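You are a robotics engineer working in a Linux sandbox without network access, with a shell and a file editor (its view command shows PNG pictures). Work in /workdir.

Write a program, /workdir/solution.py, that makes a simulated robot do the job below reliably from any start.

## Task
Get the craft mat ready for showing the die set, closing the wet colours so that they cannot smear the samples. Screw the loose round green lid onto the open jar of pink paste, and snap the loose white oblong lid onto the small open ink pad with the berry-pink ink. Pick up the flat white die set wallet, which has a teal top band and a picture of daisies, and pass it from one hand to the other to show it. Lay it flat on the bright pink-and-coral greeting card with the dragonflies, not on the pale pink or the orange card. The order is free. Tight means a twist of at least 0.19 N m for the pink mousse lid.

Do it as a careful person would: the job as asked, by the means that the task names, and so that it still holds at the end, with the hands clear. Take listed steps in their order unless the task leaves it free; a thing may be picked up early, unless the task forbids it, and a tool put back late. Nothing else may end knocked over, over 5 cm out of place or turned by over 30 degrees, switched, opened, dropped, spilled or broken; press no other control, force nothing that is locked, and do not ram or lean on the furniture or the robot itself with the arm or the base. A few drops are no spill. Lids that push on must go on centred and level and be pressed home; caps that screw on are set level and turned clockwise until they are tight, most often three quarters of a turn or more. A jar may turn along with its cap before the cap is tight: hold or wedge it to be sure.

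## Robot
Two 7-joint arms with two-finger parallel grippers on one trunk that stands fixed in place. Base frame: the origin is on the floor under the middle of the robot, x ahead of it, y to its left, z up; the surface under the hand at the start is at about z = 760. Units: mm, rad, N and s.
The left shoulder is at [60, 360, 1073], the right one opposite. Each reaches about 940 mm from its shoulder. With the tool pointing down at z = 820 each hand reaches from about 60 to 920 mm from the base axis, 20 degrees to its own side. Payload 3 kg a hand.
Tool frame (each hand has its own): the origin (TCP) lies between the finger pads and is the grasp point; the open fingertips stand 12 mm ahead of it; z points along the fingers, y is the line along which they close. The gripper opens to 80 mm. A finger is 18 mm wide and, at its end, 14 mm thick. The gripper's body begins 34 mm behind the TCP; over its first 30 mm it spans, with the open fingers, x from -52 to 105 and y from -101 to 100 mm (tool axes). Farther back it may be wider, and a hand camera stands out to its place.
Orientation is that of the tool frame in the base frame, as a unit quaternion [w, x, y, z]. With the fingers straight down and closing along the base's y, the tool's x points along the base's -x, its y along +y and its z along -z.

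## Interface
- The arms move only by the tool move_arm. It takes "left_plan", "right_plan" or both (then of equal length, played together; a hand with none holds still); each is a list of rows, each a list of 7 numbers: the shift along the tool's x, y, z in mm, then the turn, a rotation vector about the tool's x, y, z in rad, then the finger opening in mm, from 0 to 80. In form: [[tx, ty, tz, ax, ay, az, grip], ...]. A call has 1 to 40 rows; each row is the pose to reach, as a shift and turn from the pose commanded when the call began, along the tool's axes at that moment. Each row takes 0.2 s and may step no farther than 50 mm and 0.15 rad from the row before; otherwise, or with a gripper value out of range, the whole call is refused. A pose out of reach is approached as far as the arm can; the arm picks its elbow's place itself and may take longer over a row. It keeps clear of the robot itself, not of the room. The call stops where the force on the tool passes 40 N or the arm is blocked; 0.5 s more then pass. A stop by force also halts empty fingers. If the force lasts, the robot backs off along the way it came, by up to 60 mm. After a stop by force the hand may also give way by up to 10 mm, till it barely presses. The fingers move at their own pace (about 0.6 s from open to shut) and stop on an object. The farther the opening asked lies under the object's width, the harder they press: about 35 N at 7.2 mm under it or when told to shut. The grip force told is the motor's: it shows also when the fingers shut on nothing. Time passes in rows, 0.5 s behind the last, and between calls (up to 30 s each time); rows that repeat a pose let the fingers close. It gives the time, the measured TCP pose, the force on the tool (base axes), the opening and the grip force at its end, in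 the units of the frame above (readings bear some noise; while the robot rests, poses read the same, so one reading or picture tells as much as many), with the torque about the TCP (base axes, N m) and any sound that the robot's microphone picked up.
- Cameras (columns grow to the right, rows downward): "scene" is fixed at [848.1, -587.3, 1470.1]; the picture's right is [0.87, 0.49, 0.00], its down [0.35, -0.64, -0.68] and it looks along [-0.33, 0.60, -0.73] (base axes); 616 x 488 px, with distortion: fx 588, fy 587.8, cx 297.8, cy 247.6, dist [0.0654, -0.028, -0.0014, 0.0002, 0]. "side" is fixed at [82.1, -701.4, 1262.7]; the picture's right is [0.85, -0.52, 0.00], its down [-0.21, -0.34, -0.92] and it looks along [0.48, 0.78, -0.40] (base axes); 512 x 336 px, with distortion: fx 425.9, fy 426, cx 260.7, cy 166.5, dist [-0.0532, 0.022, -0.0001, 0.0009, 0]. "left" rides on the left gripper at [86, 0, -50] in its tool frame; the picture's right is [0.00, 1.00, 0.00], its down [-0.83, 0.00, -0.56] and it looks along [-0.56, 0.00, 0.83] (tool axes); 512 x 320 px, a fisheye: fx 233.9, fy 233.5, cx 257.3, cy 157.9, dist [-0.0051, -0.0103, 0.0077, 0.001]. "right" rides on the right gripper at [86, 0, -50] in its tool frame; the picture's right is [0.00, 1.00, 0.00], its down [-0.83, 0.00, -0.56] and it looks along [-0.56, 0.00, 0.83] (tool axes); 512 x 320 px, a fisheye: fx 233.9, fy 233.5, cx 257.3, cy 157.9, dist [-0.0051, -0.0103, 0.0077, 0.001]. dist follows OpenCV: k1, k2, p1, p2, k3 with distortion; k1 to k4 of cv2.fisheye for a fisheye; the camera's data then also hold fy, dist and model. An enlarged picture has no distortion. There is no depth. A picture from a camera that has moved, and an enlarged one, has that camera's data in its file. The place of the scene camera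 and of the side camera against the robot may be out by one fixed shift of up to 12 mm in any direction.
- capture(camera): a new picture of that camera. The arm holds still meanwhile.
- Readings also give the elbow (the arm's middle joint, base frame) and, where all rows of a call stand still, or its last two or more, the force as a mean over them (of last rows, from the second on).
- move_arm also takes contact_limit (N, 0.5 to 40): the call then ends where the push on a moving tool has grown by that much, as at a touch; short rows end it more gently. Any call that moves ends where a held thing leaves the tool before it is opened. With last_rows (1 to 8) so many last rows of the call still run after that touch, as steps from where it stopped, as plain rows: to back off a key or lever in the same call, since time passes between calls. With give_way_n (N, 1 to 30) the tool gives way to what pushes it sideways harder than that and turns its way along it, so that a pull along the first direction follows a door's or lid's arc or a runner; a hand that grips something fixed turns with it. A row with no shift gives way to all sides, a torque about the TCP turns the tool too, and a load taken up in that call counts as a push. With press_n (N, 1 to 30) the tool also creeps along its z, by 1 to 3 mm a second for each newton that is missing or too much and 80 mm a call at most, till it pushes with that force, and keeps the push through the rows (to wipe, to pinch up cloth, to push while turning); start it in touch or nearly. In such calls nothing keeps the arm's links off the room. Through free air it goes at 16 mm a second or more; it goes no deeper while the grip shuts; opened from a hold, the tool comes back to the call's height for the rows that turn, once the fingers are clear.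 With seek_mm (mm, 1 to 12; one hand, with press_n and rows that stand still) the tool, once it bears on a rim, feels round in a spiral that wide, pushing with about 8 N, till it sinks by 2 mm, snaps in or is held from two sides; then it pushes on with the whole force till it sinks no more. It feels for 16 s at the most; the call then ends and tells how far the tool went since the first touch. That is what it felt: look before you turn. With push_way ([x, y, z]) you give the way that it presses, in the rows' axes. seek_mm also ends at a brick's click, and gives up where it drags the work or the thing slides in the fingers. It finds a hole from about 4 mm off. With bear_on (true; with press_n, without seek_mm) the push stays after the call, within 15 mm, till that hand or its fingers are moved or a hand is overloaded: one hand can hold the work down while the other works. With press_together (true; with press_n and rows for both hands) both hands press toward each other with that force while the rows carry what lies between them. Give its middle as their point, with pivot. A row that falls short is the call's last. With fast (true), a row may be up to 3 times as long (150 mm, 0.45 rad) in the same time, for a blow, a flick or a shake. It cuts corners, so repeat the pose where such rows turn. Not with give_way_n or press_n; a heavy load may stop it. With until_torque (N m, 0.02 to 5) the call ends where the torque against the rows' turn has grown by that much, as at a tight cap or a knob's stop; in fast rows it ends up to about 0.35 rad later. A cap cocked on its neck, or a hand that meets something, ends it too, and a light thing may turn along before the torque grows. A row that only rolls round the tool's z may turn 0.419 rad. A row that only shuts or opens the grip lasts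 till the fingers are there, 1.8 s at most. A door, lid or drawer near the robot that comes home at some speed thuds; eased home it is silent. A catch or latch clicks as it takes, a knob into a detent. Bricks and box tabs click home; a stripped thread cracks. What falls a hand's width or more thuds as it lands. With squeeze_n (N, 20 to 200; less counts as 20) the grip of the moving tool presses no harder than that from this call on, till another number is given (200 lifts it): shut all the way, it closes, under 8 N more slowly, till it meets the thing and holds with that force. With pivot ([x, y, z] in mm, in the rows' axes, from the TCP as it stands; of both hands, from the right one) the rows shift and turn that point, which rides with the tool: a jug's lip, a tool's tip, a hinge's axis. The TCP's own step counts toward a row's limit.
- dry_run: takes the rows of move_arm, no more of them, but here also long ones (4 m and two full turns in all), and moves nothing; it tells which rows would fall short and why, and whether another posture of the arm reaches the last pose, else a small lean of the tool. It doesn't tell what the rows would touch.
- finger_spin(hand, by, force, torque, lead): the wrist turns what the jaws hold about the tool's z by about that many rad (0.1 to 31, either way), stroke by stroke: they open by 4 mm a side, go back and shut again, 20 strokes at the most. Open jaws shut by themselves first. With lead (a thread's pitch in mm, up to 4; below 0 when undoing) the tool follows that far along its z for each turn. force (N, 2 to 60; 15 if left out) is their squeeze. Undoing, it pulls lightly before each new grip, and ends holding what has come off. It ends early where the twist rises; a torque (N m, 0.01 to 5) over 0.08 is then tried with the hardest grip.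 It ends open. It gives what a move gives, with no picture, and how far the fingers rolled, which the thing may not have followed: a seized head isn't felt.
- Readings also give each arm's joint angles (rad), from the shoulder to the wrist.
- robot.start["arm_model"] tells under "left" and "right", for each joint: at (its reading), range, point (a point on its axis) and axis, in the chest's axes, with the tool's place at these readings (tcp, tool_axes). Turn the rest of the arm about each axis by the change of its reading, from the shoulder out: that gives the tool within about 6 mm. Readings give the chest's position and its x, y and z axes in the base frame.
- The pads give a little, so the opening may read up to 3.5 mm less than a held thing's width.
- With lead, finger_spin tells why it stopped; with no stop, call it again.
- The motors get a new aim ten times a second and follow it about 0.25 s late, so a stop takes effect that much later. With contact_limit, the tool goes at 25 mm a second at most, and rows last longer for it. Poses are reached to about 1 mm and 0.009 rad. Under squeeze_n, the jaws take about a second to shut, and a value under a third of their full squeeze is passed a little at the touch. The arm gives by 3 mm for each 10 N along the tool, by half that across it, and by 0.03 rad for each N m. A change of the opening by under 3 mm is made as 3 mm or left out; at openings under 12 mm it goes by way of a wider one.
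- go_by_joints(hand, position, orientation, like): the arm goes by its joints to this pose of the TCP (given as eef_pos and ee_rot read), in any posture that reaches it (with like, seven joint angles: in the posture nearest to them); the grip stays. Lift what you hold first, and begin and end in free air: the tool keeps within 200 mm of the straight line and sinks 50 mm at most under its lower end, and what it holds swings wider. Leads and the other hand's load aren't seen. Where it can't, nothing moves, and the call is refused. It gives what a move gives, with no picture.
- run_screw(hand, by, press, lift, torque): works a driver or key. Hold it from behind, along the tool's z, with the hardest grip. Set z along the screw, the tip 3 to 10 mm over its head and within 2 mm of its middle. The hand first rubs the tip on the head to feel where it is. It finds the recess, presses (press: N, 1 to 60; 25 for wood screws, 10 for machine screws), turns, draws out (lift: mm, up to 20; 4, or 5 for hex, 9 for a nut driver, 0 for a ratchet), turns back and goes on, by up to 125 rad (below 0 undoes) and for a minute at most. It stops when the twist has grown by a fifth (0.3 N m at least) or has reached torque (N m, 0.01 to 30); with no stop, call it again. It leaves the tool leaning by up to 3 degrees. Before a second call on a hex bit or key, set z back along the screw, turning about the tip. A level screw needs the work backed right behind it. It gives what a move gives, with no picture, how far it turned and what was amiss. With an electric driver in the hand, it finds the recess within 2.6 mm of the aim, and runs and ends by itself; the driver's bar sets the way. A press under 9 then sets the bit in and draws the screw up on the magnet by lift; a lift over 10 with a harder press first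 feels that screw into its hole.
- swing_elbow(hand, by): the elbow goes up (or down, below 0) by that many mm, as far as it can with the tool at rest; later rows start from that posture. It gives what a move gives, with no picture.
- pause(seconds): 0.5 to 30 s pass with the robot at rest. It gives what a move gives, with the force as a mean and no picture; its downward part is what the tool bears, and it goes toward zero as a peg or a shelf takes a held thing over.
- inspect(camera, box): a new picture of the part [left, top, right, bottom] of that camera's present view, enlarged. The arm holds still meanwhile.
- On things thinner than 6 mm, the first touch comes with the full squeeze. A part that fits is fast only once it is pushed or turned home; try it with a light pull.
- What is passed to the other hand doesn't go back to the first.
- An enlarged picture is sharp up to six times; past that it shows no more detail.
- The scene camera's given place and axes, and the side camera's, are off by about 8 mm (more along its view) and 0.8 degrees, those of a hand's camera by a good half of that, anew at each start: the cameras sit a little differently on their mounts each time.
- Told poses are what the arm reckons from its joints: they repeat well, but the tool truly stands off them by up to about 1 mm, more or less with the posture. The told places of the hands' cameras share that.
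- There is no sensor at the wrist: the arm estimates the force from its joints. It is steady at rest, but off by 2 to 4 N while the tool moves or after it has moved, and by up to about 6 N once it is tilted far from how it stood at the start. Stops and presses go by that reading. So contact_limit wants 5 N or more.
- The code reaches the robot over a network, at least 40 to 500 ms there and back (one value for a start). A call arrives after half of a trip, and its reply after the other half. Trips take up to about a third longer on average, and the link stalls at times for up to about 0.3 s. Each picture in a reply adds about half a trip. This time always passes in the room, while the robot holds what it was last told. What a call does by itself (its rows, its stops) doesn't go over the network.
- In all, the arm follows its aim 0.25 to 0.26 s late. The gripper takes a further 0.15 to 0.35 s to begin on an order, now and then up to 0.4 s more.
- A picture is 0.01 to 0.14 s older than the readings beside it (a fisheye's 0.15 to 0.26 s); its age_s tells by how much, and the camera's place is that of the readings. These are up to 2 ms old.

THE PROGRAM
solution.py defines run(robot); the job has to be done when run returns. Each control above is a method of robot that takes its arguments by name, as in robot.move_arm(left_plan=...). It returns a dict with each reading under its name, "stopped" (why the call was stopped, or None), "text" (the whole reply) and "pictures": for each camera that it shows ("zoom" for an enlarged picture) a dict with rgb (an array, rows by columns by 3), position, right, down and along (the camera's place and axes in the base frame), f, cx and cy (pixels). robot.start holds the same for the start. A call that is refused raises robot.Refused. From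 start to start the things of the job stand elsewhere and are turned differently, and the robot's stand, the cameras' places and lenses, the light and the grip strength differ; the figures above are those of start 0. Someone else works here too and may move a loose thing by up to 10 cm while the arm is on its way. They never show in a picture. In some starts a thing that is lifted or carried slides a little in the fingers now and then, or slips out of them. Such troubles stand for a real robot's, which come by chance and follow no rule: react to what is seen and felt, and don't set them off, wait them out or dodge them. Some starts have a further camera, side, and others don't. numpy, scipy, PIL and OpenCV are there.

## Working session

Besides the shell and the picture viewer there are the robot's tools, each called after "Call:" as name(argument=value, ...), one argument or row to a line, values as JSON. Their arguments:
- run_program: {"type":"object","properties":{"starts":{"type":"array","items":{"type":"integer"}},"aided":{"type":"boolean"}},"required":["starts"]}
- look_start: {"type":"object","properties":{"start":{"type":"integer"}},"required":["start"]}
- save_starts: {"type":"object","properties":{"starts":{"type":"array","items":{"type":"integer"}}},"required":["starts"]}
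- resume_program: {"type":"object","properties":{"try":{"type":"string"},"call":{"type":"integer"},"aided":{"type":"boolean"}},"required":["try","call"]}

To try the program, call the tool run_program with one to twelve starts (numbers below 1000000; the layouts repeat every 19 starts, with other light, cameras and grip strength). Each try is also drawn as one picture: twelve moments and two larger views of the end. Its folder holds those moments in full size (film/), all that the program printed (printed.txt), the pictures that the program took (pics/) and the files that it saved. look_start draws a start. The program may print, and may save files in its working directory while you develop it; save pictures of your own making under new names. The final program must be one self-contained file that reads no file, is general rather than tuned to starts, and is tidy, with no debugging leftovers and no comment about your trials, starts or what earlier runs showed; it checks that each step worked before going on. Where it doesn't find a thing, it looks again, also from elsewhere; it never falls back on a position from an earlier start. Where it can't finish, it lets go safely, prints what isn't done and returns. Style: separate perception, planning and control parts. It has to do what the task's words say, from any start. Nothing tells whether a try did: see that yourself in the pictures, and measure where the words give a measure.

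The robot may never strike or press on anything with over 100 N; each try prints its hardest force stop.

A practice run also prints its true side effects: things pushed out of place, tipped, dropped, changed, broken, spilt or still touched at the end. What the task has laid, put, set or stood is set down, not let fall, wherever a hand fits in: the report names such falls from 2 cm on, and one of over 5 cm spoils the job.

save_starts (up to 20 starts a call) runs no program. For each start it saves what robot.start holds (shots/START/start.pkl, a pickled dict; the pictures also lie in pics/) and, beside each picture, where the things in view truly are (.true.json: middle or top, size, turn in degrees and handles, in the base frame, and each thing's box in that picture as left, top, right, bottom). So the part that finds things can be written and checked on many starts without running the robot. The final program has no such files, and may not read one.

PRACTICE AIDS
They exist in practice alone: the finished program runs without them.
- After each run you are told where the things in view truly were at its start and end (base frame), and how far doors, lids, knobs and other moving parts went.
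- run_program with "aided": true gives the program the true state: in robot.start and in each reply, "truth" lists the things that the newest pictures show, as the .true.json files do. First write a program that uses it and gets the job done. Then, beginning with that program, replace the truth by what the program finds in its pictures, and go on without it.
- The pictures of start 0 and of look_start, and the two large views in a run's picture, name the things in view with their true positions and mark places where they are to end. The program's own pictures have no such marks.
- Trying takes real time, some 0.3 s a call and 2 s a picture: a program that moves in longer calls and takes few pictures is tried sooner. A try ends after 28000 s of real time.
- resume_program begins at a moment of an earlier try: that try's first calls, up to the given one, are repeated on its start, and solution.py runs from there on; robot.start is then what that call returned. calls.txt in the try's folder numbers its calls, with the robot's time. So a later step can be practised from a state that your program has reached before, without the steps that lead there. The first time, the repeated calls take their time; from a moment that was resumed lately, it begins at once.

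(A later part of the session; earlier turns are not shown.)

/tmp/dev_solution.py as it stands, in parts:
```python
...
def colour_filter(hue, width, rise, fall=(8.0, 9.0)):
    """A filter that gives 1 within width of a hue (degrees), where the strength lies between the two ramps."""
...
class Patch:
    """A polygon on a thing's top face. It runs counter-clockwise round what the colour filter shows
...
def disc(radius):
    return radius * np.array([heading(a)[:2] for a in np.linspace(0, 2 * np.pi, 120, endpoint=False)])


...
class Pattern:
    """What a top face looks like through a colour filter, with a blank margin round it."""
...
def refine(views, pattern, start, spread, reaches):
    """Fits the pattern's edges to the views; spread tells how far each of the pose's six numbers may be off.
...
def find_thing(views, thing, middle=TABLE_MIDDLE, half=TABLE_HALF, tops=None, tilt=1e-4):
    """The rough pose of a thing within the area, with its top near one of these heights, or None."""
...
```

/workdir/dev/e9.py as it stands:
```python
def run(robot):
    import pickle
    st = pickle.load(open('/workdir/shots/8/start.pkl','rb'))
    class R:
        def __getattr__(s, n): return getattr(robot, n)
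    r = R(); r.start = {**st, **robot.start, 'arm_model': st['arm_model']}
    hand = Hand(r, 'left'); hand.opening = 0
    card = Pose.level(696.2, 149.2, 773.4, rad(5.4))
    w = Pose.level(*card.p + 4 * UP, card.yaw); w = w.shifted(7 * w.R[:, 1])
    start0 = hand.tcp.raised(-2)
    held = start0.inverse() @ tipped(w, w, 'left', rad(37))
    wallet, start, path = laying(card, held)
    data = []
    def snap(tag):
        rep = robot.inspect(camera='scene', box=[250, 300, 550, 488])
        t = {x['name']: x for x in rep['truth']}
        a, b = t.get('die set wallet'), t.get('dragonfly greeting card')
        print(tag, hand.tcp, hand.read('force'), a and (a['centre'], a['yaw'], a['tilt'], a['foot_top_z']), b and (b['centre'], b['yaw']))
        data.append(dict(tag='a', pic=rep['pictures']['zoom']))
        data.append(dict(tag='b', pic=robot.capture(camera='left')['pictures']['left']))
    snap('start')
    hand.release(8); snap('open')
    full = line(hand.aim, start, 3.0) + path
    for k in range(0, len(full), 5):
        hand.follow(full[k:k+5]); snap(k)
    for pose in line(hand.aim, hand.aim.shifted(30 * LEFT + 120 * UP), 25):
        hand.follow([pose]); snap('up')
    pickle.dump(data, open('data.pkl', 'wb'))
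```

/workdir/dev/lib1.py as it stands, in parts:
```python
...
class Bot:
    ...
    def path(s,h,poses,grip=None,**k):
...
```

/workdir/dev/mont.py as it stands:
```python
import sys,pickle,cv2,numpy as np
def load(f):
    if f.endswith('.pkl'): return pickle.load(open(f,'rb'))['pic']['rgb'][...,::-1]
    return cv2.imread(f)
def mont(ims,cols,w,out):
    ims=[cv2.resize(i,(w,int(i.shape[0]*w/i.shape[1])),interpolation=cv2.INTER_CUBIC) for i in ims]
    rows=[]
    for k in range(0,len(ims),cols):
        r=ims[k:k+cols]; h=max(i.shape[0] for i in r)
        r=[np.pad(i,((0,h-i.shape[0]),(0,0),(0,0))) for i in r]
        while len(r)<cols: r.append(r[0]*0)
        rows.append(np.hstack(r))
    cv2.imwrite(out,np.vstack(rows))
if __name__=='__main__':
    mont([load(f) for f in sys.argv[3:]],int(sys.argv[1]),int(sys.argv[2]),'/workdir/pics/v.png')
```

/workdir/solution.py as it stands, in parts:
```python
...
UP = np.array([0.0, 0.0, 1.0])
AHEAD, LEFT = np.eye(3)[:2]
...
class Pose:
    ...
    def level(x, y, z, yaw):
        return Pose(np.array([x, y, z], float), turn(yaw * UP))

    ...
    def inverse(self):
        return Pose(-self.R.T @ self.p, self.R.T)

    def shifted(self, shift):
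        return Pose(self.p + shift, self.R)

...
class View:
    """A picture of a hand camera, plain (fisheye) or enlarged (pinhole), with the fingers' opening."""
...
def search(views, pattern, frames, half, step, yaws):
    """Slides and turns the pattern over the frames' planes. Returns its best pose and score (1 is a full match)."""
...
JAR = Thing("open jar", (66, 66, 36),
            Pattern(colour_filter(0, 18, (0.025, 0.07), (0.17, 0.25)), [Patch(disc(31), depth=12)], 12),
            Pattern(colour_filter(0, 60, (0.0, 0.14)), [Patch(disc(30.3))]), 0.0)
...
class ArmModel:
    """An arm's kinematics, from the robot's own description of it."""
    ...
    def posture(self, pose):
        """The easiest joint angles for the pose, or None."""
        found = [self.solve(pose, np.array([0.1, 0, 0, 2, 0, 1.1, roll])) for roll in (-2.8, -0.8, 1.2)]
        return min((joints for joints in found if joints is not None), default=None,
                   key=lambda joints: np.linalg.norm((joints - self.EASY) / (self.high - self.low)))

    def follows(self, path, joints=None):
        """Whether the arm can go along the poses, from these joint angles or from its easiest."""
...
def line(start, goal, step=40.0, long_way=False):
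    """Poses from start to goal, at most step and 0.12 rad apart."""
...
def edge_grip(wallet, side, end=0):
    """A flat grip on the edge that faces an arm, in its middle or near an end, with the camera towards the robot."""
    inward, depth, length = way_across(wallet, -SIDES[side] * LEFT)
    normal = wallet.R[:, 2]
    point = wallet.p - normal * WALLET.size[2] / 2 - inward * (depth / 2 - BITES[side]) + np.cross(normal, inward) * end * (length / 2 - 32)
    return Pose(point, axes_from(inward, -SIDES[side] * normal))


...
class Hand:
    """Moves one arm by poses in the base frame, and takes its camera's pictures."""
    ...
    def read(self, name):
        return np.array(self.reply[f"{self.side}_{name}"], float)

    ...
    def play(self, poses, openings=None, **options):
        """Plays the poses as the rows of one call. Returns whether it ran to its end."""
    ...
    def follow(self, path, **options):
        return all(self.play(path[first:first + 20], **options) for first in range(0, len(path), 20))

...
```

```bash
cd /workdir; cat > dev/jar1.py <<'E'
import sys,pickle,re,glob,cv2,numpy as np
sys.path.insert(0,'/workdir'); sys.path.insert(0,'/workdir/dev')
import solution as S
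from mont import mont
def load(run):
    log=open(f'/workdir/runs/{run}/log.txt').read()
    m=re.search(r'mount right \[(.*?)\] \[(.*?)\]',log); mount=np.array(m[1].split(),float)/[1,1,1,1e3,1e3,1e3]; cast=np.array(m[2].split(),float)
    n=int(re.search(r'^ *(\d+) +\S+ +measure open jar',log,re.M)[1])
    pics={p[0]:p for p in pickle.load(open(f'/workdir/runs/{run}/pics.pkl','rb')) if p[0] in (n-1,n)}
    t=[t for t in pics[n][4]+pics[n-1][4] if t['name']=='pink mousse jar'][0]
    return S.View(pics[n-1][3]['right'],67,mount,cast),S.View(pics[n][3]['zoom'],67,mount,cast),t
if __name__=='__main__':
    data={}
    for r in sorted(glob.glob('/workdir/runs/01[345]_*')+glob.glob('/workdir/runs/019_*')):
        r=r.split('/')[-1]; a,b,t=load(r); data[r]=((a.picture,b.picture),a.told.inverse()@a.camera,t)
    ims=[]
    for r in ['019_start113','019_start114','019_start115','019_start116','019_start117','019_start110']:
        a,b,t=load(r)
        ims.append(np.ascontiguousarray(b.picture['rgb'][...,::-1]))
    for r in ['019_start113','019_start114','019_start115','019_start116','019_start117','019_start110']:
        a,b,t=load(r)
        ims.append(cv2.cvtColor(np.uint8(255*S.JAR.fine.colour(b.rgb)),cv2.COLOR_GRAY2BGR))
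    mont(ims,6,300,'/workdir/pics/v.png')
E
python3 -B dev/jar1.py
```

```text
(no output)
```

View /workdir/pics/v.png

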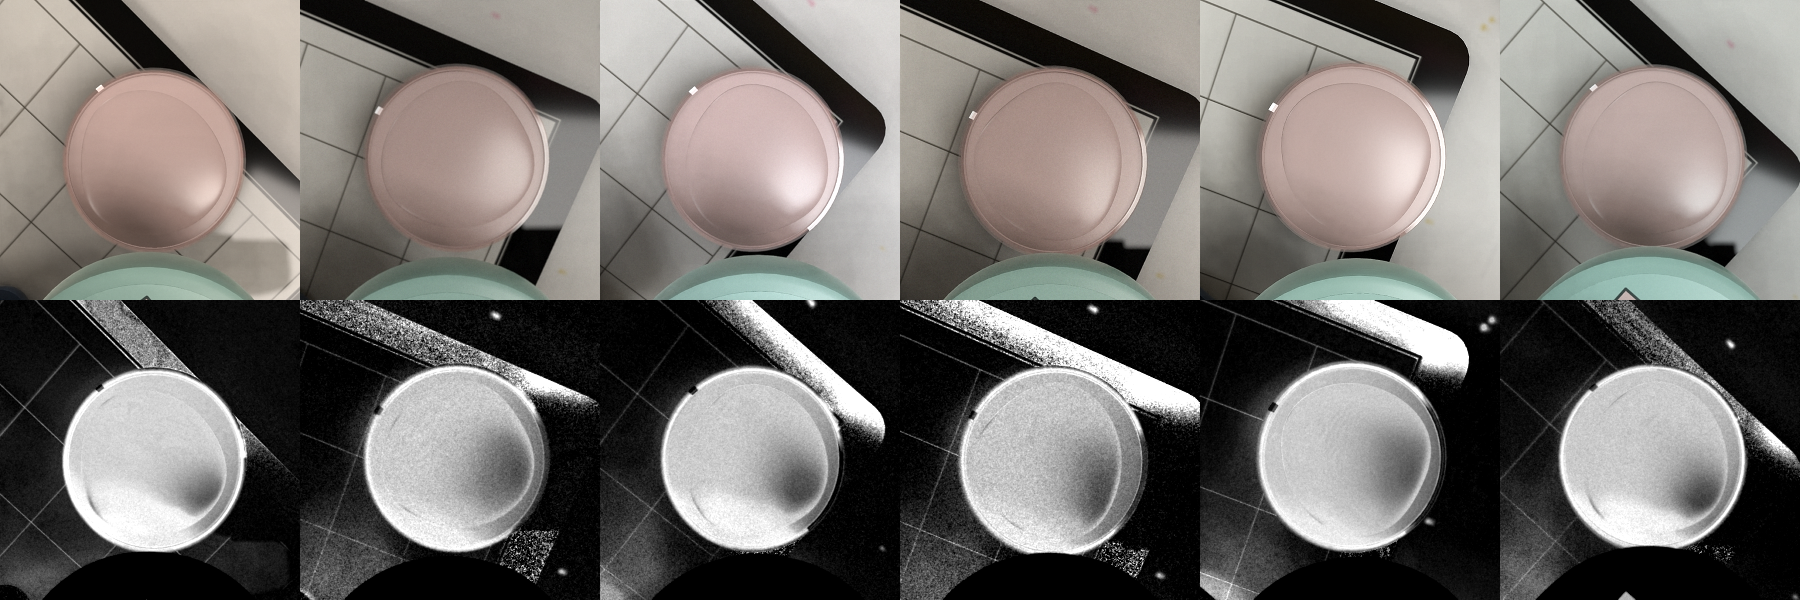

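```bash
cd /workdir; cat > dev/jar2.py <<'E'
import sys,glob,pickle,os
sys.path.insert(0,'/workdir/dev')
from jar1 import *
runs=[r.split('/')[-1] for r in sorted(glob.glob('/workdir/runs/01[345]_*')+glob.glob('/workdir/runs/019_*'))]
D=[(r,*load(r)) for r in runs]
def gated(f,lo=40,hi=70):
    return lambda rgb: f(rgb)*np.float32(np.interp(cv2.GaussianBlur(rgb.mean(-1),None,1.0),[lo,hi],[0,1]))
def trial(name,fine,reaches=(1.5,0.8,0.5)):
    out=[]
    for r,a,b,t in D:
        true=np.array([*t['centre'][:2],802.])
        rough=S.find_thing([a],S.JAR,true+[2,1,0],60,[802.])
        sp=[3.7,3.7,5,1e-4,1e-4,.1]
        rough=S.refine([b],S.JAR.rough,rough,sp,1.24*np.array([2.5,1.5]))[0]
        p,sh=S.refine([b],fine,rough,sp,1.24*np.array(reaches))
        out.append([*(p.p-true),sh,S.DBG[0],S.DBG[1]])
    out=np.array(out); print(name); print(' z',out[:,2].round(1)); print(' sh',out[:,3].round(2)); print(' sw',out[:,4].round(2)); print(' std',out[:,:3].std(0), 'mean',out[:,:3].mean(0))
    return out
if __name__=='__main__':
    o0=trial('now',S.JAR.fine)
    o1=trial('gate',S.Pattern(gated(S.JAR.fine.colour),S.JAR.fine.patches))
    print((o1-o0)[:,:2].T.round(1))
    o2=trial('gate+iter',S.Pattern(gated(S.JAR.fine.colour),S.JAR.fine.patches),(1.5,0.8,0.5,.5,.5))
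    o2=trial('gate sat',S.Pattern(gated(S.colour_filter(0,60,(0.0,0.07))),S.JAR.fine.patches))
E
python3 -B dev/jar2.py
```

```text
now
 z [-0.1 -0.6  0.4  0.2  0.4 -1.2 -1.   0.1 -0.2  0.9 -0.7 -1.  -0.8 -0.4 -0.5 -2.8 -3.2 -2.8]
 sh [0.87 0.89 0.91 0.86 0.94 0.95 0.98 0.88 0.85 0.8  0.89 0.97 0.72 0.92 0.55 0.57 0.63 0.65]
 sw [ 0.08  0.05  0.1   0.11  0.07  0.06  0.08  0.09  0.07  0.08  0.06  0.07  0.09  0.07  0.05  0.02  0.03 -0.04]
 std [0.71 0.76 1.12] mean [ 0.   -1.3  -0.74]
gate
 z [-0.1 -0.5  0.6  0.1  0.5 -1.2 -1.  -0.  -0.1  1.3 -0.6 -1.  -0.8 -0.3 -0.4 -1.6 -1.5 -3.1]
 sh [0.86 0.81 0.87 0.88 0.89 0.99 0.98 0.9  0.84 0.7  0.87 0.98 0.72 0.92 0.54 0.7  0.59 0.62]
 sw [ 0.08  0.06  0.11  0.1   0.07  0.06  0.08  0.09  0.07  0.1   0.07  0.07  0.09  0.07  0.06  0.07  0.11 -0.05]
 std [0.7  0.75 0.96] mean [ 0.05 -1.35 -0.54]
[[ 0.   0.1  0.1  0.1 -0.   0.  -0.   0.   0.   0.2  0.1 -0.   0.   0.  -0.   0.1  0.1  0. ]
 [ 0.   0.  -0.   0.1  0.  -0.  -0.   0.  -0.   0.   0.  -0.   0.   0.   0.  -0.6 -0.7  0.1]]
gate+iter
 z [-0.1 -0.5  0.6  0.   0.4 -1.2 -1.   0.  -0.2  1.2 -0.6 -1.  -0.8 -0.4 -1.1 -1.2 -0.8 -3.3]
 sh [0.85 0.85 0.85 0.88 0.86 0.98 0.98 0.89 0.85 0.73 0.87 0.98 0.74 0.89 0.55 0.84 0.83 0.65]
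 sw [ 0.08  0.06  0.11  0.1   0.07  0.06  0.08  0.09  0.07  0.09  0.07  0.07  0.09  0.07  0.03  0.09  0.15 -0.07]
 std [0.69 0.78 0.93] mean [ 0.06 -1.38 -0.55]
gate sat
 z [ 1.1  1.4  1.4  1.3  2.   0.2  0.1  0.9  1.3  2.5  1.3  0.4  0.6  1.2  2.3  0.1  0.8 -1.1]
 sh [0.88 0.93 0.98 0.92 0.97 0.96 0.94 0.98 0.95 0.9  0.89 0.98 0.77 0.92 0.7  0.92 0.86 0.56]
 sw [0.14 0.15 0.14 0.16 0.14 0.13 0.13 0.13 0.14 0.16 0.16 0.14 0.15 0.14 0.18 0.15 0.23 0.05]
 std [0.74 0.8  0.84] mean [ 0.12 -1.28  0.98]
```

```bash
cd /workdir; cat > dev/jar3.py <<'E'
from jar2 import *
def filt(sat,lo,hi):
    f=S.colour_filter(0,60,(0.0,sat))
    def g(rgb):
        lev=cv2.GaussianBlur(rgb.mean(-1),None,0.6)
        return np.float32(np.maximum(f(rgb)*np.interp(lev,[40,70],[0,1]),np.interp(lev,[lo,hi],[0,1])))
    return g
for sat,lo,hi,R in [(0.1,205,235,30.4),(0.07,205,235,30.5),(0.1,190,220,30.4)]:
    trial(f'{sat} {lo} {hi}',S.Pattern(filt(sat,lo,hi),[S.Patch(S.disc(R))]),(1.5,0.8,0.5,0.5))
for r,a,b,t in D[-5:]: print(r,np.percentile(b.rgb.mean(-1),[50,90,99,99.7]))
E
cd dev; python3 -B jar3.py
```

```text
0.1 205 235
 z [-0.1  0.5  0.5  0.7  1.  -1.  -0.9 -0.3  0.6  1.7 -0.3 -0.8 -0.1 -0.1  1.6 -1.1 -0.4 -0.3]
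 sh [0.82 0.84 0.98 0.85 0.97 0.88 0.91 0.94 0.92 0.86 0.85 0.91 0.85 0.87 0.88 0.96 0.86 0.85]
 sw [0.08 0.11 0.1  0.13 0.1  0.07 0.08 0.07 0.11 0.12 0.08 0.08 0.12 0.08 0.15 0.1  0.17 0.09]
 std [0.73 0.69 0.82] mean [ 0.12 -1.36  0.07]
0.07 205 235
 z [ 0.4  0.5  0.6  0.6  1.2 -0.5 -0.7  0.   0.5  1.7  0.6 -0.3  0.   0.4  1.9 -1.   0.   0.3]
 sh [0.88 0.95 0.99 0.93 0.98 0.93 0.96 0.92 0.96 0.91 0.87 0.99 0.88 0.93 0.92 0.98 0.88 0.97]
 sw [0.11 0.11 0.11 0.12 0.11 0.09 0.09 0.09 0.1  0.12 0.13 0.1  0.13 0.11 0.16 0.1  0.19 0.12]
 std [0.75 0.72 0.72] mean [ 0.12 -1.32  0.36]
0.1 190 220
 z [-0.1  0.5  0.5  0.7  1.1 -1.  -0.9 -0.3  0.6  1.7 -0.3 -0.8 -0.  -0.2  1.3 -1.1 -0.8 -0.2]
 sh [0.82 0.84 0.99 0.82 0.96 0.89 0.92 0.96 0.92 0.79 0.84 0.9  0.85 0.9  0.91 0.95 0.8  0.88]
 sw [0.08 0.11 0.1  0.13 0.1  0.07 0.08 0.08 0.11 0.12 0.08 0.08 0.12 0.08 0.13 0.1  0.15 0.09]
 std [0.72 0.71 0.81] mean [ 0.12 -1.34  0.04]
019_start113 [160.14 191.92 211.44 215.44]
019_start114 [142.63 168.77 197.55 210.76]
019_start115 [179.33 211.   235.64 253.02]
019_start116 [144.83 169.59 195.91 211.35]
019_start117 [174.04 204.95 233.49 253.05]
```

```bash
cd /workdir; cat > dev/jar4.py <<'E'
from jar2 import *
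def filt(sat,pc,w):
    f=S.colour_filter(0,60,(0.0,sat))
    def g(rgb):
        lev=cv2.GaussianBlur(rgb.mean(-1),None,0.6); top=np.percentile(lev,pc)
        return np.float32(np.maximum(f(rgb)*np.interp(lev,[40,70],[0,1]),np.interp(lev,[top,top+w],[0,1])))
    return g
for sat,pc,w,R in [(0.07,95,25,30.4),(0.07,90,30,30.4)]:
    trial(f'{sat} {pc} {w}',S.Pattern(filt(sat,pc,w),[S.Patch(S.disc(R))]),(1.5,0.8,0.5))
E
cd dev; python3 -B jar4.py; cd ..; sed -n '/ 77 /,/ 100 /p' runs/019_start116/log.txt | cut -c1-200 | tail -9; awk '/measure wallet/{c++} c>=3' runs/019_start114/log.txt | cut -c1-170 | head -9;  awk '/measure wallet/{c++} c==2' runs/019_start114/log.txt | cut -c1-170 | head -7
```

```text
0.07 95 25
 z [ 0.8  1.   1.   0.9  1.6 -0.1 -0.2  0.3  0.8  2.   1.   0.1  0.3  0.8  2.  -0.7  0.1  0.7]
 sh [0.88 0.94 1.   0.85 0.98 0.93 0.96 0.98 0.97 0.91 0.87 0.98 0.87 0.94 0.94 0.98 0.9  0.97]
 sw [0.13 0.13 0.13 0.14 0.13 0.11 0.11 0.1  0.12 0.14 0.15 0.12 0.14 0.12 0.16 0.12 0.19 0.14]
 std [0.74 0.74 0.7 ] mean [ 0.12 -1.3   0.7 ]
0.07 90 30
 z [ 0.8  1.   1.   0.9  1.6 -0.1 -0.2  0.2  0.8  2.1  1.   0.1  0.4  0.8  2.  -0.7  0.2  0.7]
 sh [0.88 0.94 1.   0.85 0.98 0.93 0.96 0.99 0.97 0.92 0.86 0.98 0.89 0.93 0.94 0.98 0.9  0.98]
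 sw [0.13 0.13 0.13 0.14 0.13 0.11 0.11 0.1  0.12 0.14 0.15 0.12 0.14 0.12 0.17 0.12 0.19 0.14]
 std [0.74 0.74 0.7 ] mean [ 0.12 -1.3   0.7 ]
178  300.6     . l <[637.8 198.1 935.2] yaw -174.0 tilt 150.1> miss 0.5 0.001 w 80.0 0.1 F [0.3 0.5 0.3]   
179  301.7     . l <[ 638.4  198.2 1010.4] yaw -174.0 tilt 150.2> miss 0.4 0.003 w 80.0 0.0 F [ 0.5  0.7 -0.3]   
180  303.7     . l <[ 599.2  159.1 1010. ] yaw 130.1 tilt 179.7> miss 0.3 0.005 w 80.0 0.1 F [-0.5 -0.4 -1.6] joints  
182  306.4     . l <[ 656.8  102.3 1009.5] yaw 169.9 tilt 154.8> miss 0.7 0.004 w 80.0 0.0 F [-1.8  0.3 -2. ] joints  
183  306.4   find wallet 0.76 [644.62  99.98 777.36]
183  306.4   measure wallet 0.96 <[646.2  94.5 777.1] yaw 5.8 tilt 1.9> | true [646.0, 94.0, 775.0] -85.0 1 [772.0, 778.0]
183  306.4 LAID <[646.2  94.5 777.1] yaw 5.8 tilt 1.9> <[644.9  98.8 773.4] yaw 5.2 tilt 0.0>
184  310.6     . l <[ 400.   419.8 1059.9] yaw -179.9 tilt 179.9> miss 0.2 0.003 w 80.0 0.0 F [ 1.5 -0.4 -0.9] joints  
184  310.6 END 321
1462 2231.8   measure wallet 0.91 <[499.4  33.9 962.3] yaw -0.5 tilt 1.4> | true [499.0, 32.0, 959.0] -90.0 2 [954.0, 964.0]
1463 2235.6     . r <[ 400.  -420.2 1059.8] yaw 179.8 tilt 180.0> miss 0.3 0.004 w 79.9 0.0 F [0.9 0.2 1.4] joints  
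1464 2237.7     . l <[641.  143.6 929.4] yaw -174.0 tilt 127.8> miss 0.3 0.006 w 2.7 29.9 F [ 0.  -0.4 -0.7]   
1465 2237.7   find dragonfly card 0.84 [648.79  96.42 768.  ]
1466 2239.3     . l <[641.1 144.7 883.3] yaw -174.0 tilt 127.6> miss 0.6 0.004 w 2.7 30.1 F [ 0.  -0.3 -0.8]   
1467 2241.3     . l <[641.  144.2 865.4] yaw -174.0 tilt 127.6> miss 0.1 0.005 w 2.7 30.3 F [-0.1 -0.5 -0.3] contact_limit=6  
1468 2245.5     . l <[641.  144.3 865.4] yaw -174.0 tilt 127.6> miss 0.1 0.004 w 79.7 0.3 F [-0.1 -0.5 -0.4]   
1469 2250.1     . l <[639.1 164.9 816.6] yaw -173.8 tilt 150.3> miss 0.3 0.005 w 79.7 0.2 F [ 1.  -0.4 -1.8]   
1470 2250.8     . l <[638.1 167.8 816.3] yaw -173.8 tilt 150.3> miss 0.6 0.005 w 79.7 0.0 F [-0.3 -1.8 -1.1]   
1451 2212.9   measure wallet 0.95 <[498.7  32.1 962.9] yaw -0.8 tilt 2.0> | true [499.0, 32.0, 957.0] -90.0 0 [956.0, 958.0]
1452 2216.0     . l <[ 499.8  221.4 1058.9] yaw 179.0 tilt 88.7> miss 0.6 0.005 w 79.9 0.1 F [-1.1  0.6 -3.1] joints  
1453 2217.6     . l <[499.7 151.2 957.9] yaw 179.2 tilt 88.7> miss 0.5 0.004 w 79.9 0.0 F [ 1.5  1.2 -3.6]   
1454 2220.3     . l <[499.4 101.1 958.7] yaw 179.2 tilt 88.9> miss 0.6 0.005 w 79.9 0.1 F [ 0.1  0.4 -2. ] contact_limit=8  
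1455 2222.3     . l <[499.3 101.3 958.7] yaw 179.2 tilt 89.1> miss 0.7 0.012 w 2.7 29.8 F [-0.3  0.3 -3.3]   
1456 2223.9     . r <[429.6 -31.1 957.4] yaw -179.8 tilt 90.0> miss 0.6 0.003 w 79.9 0.0 F [ 1.9 -2.  -1.3]   
1457 2225.7     . r <[ 429.7 -130.8  957.6] yaw 180.0 tilt 90.0> miss 0.5 0.0 w 79.9 0.1 F [ 2.6 -1.1 -0.5]   
```

```bash
cd /workdir; cat > dev/c15.py <<'E'
import sys,pickle,numpy as np
sys.path.insert(0,'/workdir')
from solution import *
st=pickle.load(open('shots/8/start.pkl','rb'))
L,R=ArmModel(st,'left'),ArmModel(st,'right')
for x,y in [(362,130),(412,180),(463,230),(362,230),(463,130)]:
  for dx in (0,28):
    w0=Pose.level(x,y,851,0); flat=edge_grip(w0,'right',1); flat2=edge_grip(w0,'right',-1)
    flat=min(flat,flat2,key=lambda g:g.p[0])
    w=Pose.level(x+dx,y,950,0); g=(w@w0.inverse())@flat
    gl=edge_grip(w,'left')
    jr=R.posture(g); jl=L.posture(gl)
    path=[gl.shifted(120*LEFT+100*UP),gl.shifted(50*LEFT),gl]
    print(x,y,dx,'R',None if jr is None else jr.round(1),'L',None if jl is None else jl.round(1),L.follows(path))
print(L.low,L.high)
E
python3 -B dev/c15.py
```

```text
362 130 0 R [ 0.4  0.1  0.4  2.7  2.3  1.3 -1.4] L [-0.   0.1 -0.2  2.8  1.4  1.6 -1.3] True
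362 130 28 R [ 0.4  0.2  0.3  2.7  2.3  1.3 -1.4] L [ 0.   0.1 -0.1  2.7  1.4  1.6 -1.3] True
412 180 0 R [ 0.4  0.3  0.4  2.5  2.3  1.2 -1.4] L [-0.1  0.2 -0.2  2.6  1.3  1.7 -1.3] True
412 180 28 R [ 0.4  0.3  0.3  2.4  2.3  1.2 -1.3] L [-0.1  0.2 -0.2  2.6  1.3  1.7 -1.2] True
463 230 0 R [ 0.5  0.4  0.4  2.3  2.3  1.1 -1.3] L [-0.1  0.3 -0.2  2.4  1.3  1.8 -1.2] True
463 230 28 R [ 0.4  0.5  0.4  2.2  2.2  1.1 -1.3] L [-0.2  0.4 -0.2  2.4  1.3  1.8 -1.2] True
362 230 0 R [ 0.5  0.3  0.4  2.5  2.5  1.2 -1.4] L [-0.2  0.1 -0.3  2.7  1.1  1.7 -1.3] True
362 230 28 R [ 0.5  0.3  0.4  2.4  2.4  1.2 -1.4] L [-0.1  0.2 -0.3  2.6  1.2  1.8 -1.3] True
463 130 0 R [ 0.4  0.3  0.3  2.5  2.1  1.3 -1.3] L [-0.   0.3 -0.1  2.5  1.5  1.6 -1.2] True
463 130 28 R [ 0.3  0.3  0.3  2.4  2.1  1.3 -1.3] L [-0.   0.3 -0.1  2.4  1.5  1.6 -1.2] True
[-2.8  -1.67 -2.8   0.16 -2.8  -0.52 -3.59] [2.8  1.67 2.8  2.98 2.8  3.06 2.02]
```

```bash
cd /workdir; cat > dev/e10.py <<'E'

def run(robot):
    import pickle
    st = pickle.load(open('/workdir/shots/8/start.pkl','rb'))
    class R:
        def __getattr__(s, n): return getattr(robot, n)
    r = R(); r.start = {**st, **robot.start, 'arm_model': st['arm_model']}
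    hand = Hand(r, 'left')
    def snap(tag):
        rep = robot.inspect(camera='scene', box=[250, 300, 550, 488])
        t = {x['name']: x for x in rep['truth']}
        a = t.get('die set wallet')
        print(tag, hand.tcp, a and (a['centre'], a['yaw'], a['tilt'], a['foot_top_z']))
    # carry it back first, slowly, so that there is room
    hand.follow(line(hand.aim, hand.aim.shifted(-34 * LEFT), 3)); snap('back')
    hand.play([hand.aim.shifted(45 * LEFT + 3 * UP)]); snap('quick')
    hand.play([hand.aim.shifted(-45 * LEFT)]); snap('again')
E
cat src/*.py dev/log.py dev/e10.py > solution.py
```

```text
(no output)
```

Call:
resume_program(
  try="015_start103",
  call=210,
  aided=true,
)

```text
start 103: the program ran to its end; ended at 385 s after 6 calls; force stops 0; side effects: none; picture: runs/020_start103/film.png
truly, at the start (base frame, mm): pink mousse jar middle [853.0, -82.0, 784.0], turned -99.0 degrees; pink dye ink pad middle [589.0, -107.0, 773.0], turned -66.0 degrees; die set wallet middle [412.0, 180.0, 848.0], turned -90.0 degrees; dragonfly greeting card middle [696.0, 149.0, 769.0], turned -85.0 degrees; die wallet cover middle [412.0, 180.0, 850.0], turned to -0.0 degrees (shut 0.0, open 178.0); yellow pigment pad lid middle [720.0, -118.0, 815.0], turned -119.0 degrees; pink blending tool middle [630.0, -255.0, 796.0], turned -90.0 degrees; yellow blending tool middle [560.0, -255.0, 796.0], turned -90.0 degrees; yellow pigment ink pad middle [720.0, -118.0, 809.0], turned -119.0 degrees; white blending tool middle [700.0, -252.0, 796.0], turned -90.0 degrees; coral dye pad lid middle [606.0, -144.0, 778.0], turned -66.0 degrees; red pigment pad lid middle [720.0, -116.0, 797.0], turned -114.0 degrees; coral dye ink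 pad middle [606.0, -144.0, 773.0], turned -66.0 degrees; wooden card rack middle [440.0, 180.0, 803.0], turned -90.0 degrees; red pigment ink pad middle [720.0, -116.0, 791.0], turned -114.0 degrees; green pigment pad lid middle [718.0, -113.0, 779.0], turned -112.0 degrees
truly, at the end (base frame, mm): pink mousse jar middle [853.0, -82.0, 784.0], turned -142.0 degrees; pink dye ink pad middle [591.0, -105.0, 773.0], turned -66.0 degrees; die set wallet middle [694.0, 168.0, 776.0], turned -86.0 degrees; dragonfly greeting card middle [690.0, 149.0, 770.0], turned -78.0 degrees; die wallet cover middle [694.0, 168.0, 778.0], turned to -0.0 degrees (shut 0.0, open 178.0); dragonfly greeting card front middle [690.0, 149.0, 771.0], turned to -0.0 degrees (shut 0.0, open 178.0); glass craft mat middle [695.0, 98.0, 763.0], turned -90.0 degrees; flower folder flap middle [689.0, 305.0, 774.0], turned to -0.0 degrees (shut 0.0, open 178.0); flower embossing folder middle [689.0, 305.0, 772.0], turned -68.0 degrees; flower folder sleeve middle [719.0, 316.0, 773.0], turned -68.0 degrees; leaf folder flap middle [657.0, 339.0, 769.0], turned to -0.0 degrees (shut 0.0, open 178.0); leaf embossing folder middle [657.0, 339.0, 767.0], turned -59.0 degrees; pale pink greeting card front middle [748.0, 47.0, 771.0], turned to -0.0 degrees (shut 0.0, open 178.0); pale pink greeting card middle [748.0, 47.0, 770.0], turned -100.0 degrees; leaf folder sleeve middle [684.0, 355.0, 768.0], turned -59.0 degrees; orange card flap middle [635.0, 25.0, 768.0], turned to -0.0 degrees (shut 0.0, open 178.0)
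truly, parts that move: die wallet cover turns from 0 (shut) to 178 (open) degrees: -0 at the start, -0 to -0 on the way, -0 at the end; dragonfly greeting card front turns from 0 (shut) to 178 (open) degrees: -0 at the start, -0 to -0 on the way, -0 at the end; flower folder flap turns from 0 (shut) to 178 (open) degrees: -0 at the start, -0 to -0 on the way, -0 at the end; leaf folder flap turns from 0 (shut) to 178 (open) degrees: -0 at the start, -0 to -0 on the way, -0 at the end; pale pink greeting card front turns from 0 (shut) to 178 (open) degrees: -0 at the start, -0 to -0 on the way, -0 at the end; orange card flap turns from 0 (shut) to 178 (open) degrees: -0 at the start, -0 to -0 on the way, -0 at the end
back <[688.8 192.  814.4] yaw -175.5 tilt 150.8> ([693.0, 164.0, 789.0], -85.0, 11, [774.0, 803.0])
quick <[689.7 237.4 817.7] yaw -175.5 tilt 150.7> ([694.0, 168.0, 776.0], -86.0, 1, [774.0, 777.0])
again <[689.9 193.7 817.9] yaw -175.2 tilt 150.9> ([694.0, 168.0, 776.0], -86.0, 1, [774.0, 777.0])
```

```bash
cd /workdir; awk '$1>=78 && $1<=100' runs/019_start116/log.txt | cut -c1-210 | tail -12
```

```text
 90  157.6     . r <[ 783.8 -204.1  841. ] yaw 74.9 tilt 154.8> miss 0.6 0.005 w 80.0 0.1 F [ 0.4  0.5 -0.5]   
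 91  159.7     . r <[ 784.  -204.   811.1] yaw 74.9 tilt 154.8> miss 0.4 0.005 w 80.0 0.0 F [ 0.  -0.1  0.6] contact_limit=8  
 92  161.8     . r <[ 784.1 -204.1  811.1] yaw 74.8 tilt 155.0> miss 0.3 0.004 w 66.4 31.9 F [ 0.2 -0.1  0.7]   
 93  163.1     . r <[ 784.  -203.7  850.9] yaw 74.8 tilt 155.0> miss 0.6 0.004 w 66.4 32.0 F [-0.1  2.3 -2.4]   
 94  164.2     . r <[ 784.3 -204.   890.5] yaw 74.8 tilt 154.8> miss 0.5 0.005 w 66.4 32.2 F [-0.4  0.2 -2.5]   
 95  166.8     . r <[ 731.  -224.8  889.9] yaw 22.3 tilt 155.0> miss 0.4 0.004 w 66.4 32.0 F [-0.1 -0.3 -3.2]   
 96  167.8     . r <[ 731.2 -224.4  869.4] yaw 22.3 tilt 155.0> miss 0.7 0.003 w 66.4 32.8 F [-0.4  1.6 -3.7]   
 97  167.8   find open jar 0.29 [ 721.24 -260.78  798.75]
 98  169.4     . r <[ 731.4 -224.2  904.5] yaw 22.4 tilt 155.0> miss 105.5 0.004 w 66.4 32.3 F [-1.2  0.4 -4. ]   right hand out of reach, approached as far as the arm can: row 2 (row 2: joint 7 at its end (1 i
 99  170.4     . r <[ 731.  -224.2  907.5] yaw 22.3 tilt 155.0> miss 102.5 0.003 w 66.4 32.2 F [-2.3  1.6 -4.8]   right hand out of reach, approached as far as the arm can: row 1 (row 1: joint 7 at its end (1 i
100  171.3     . r <[ 731.  -224.2  912. ] yaw 22.4 tilt 155.0> miss 98.0 0.004 w 66.4 32.0 F [ 0.   1.4 -3.7]   right hand out of reach, approached as far as the arm can: row 1 (row 1: joint 7 at its end (1 is
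100  171.3 TROUBLE close_jar the right arm cannot reach its goal
```

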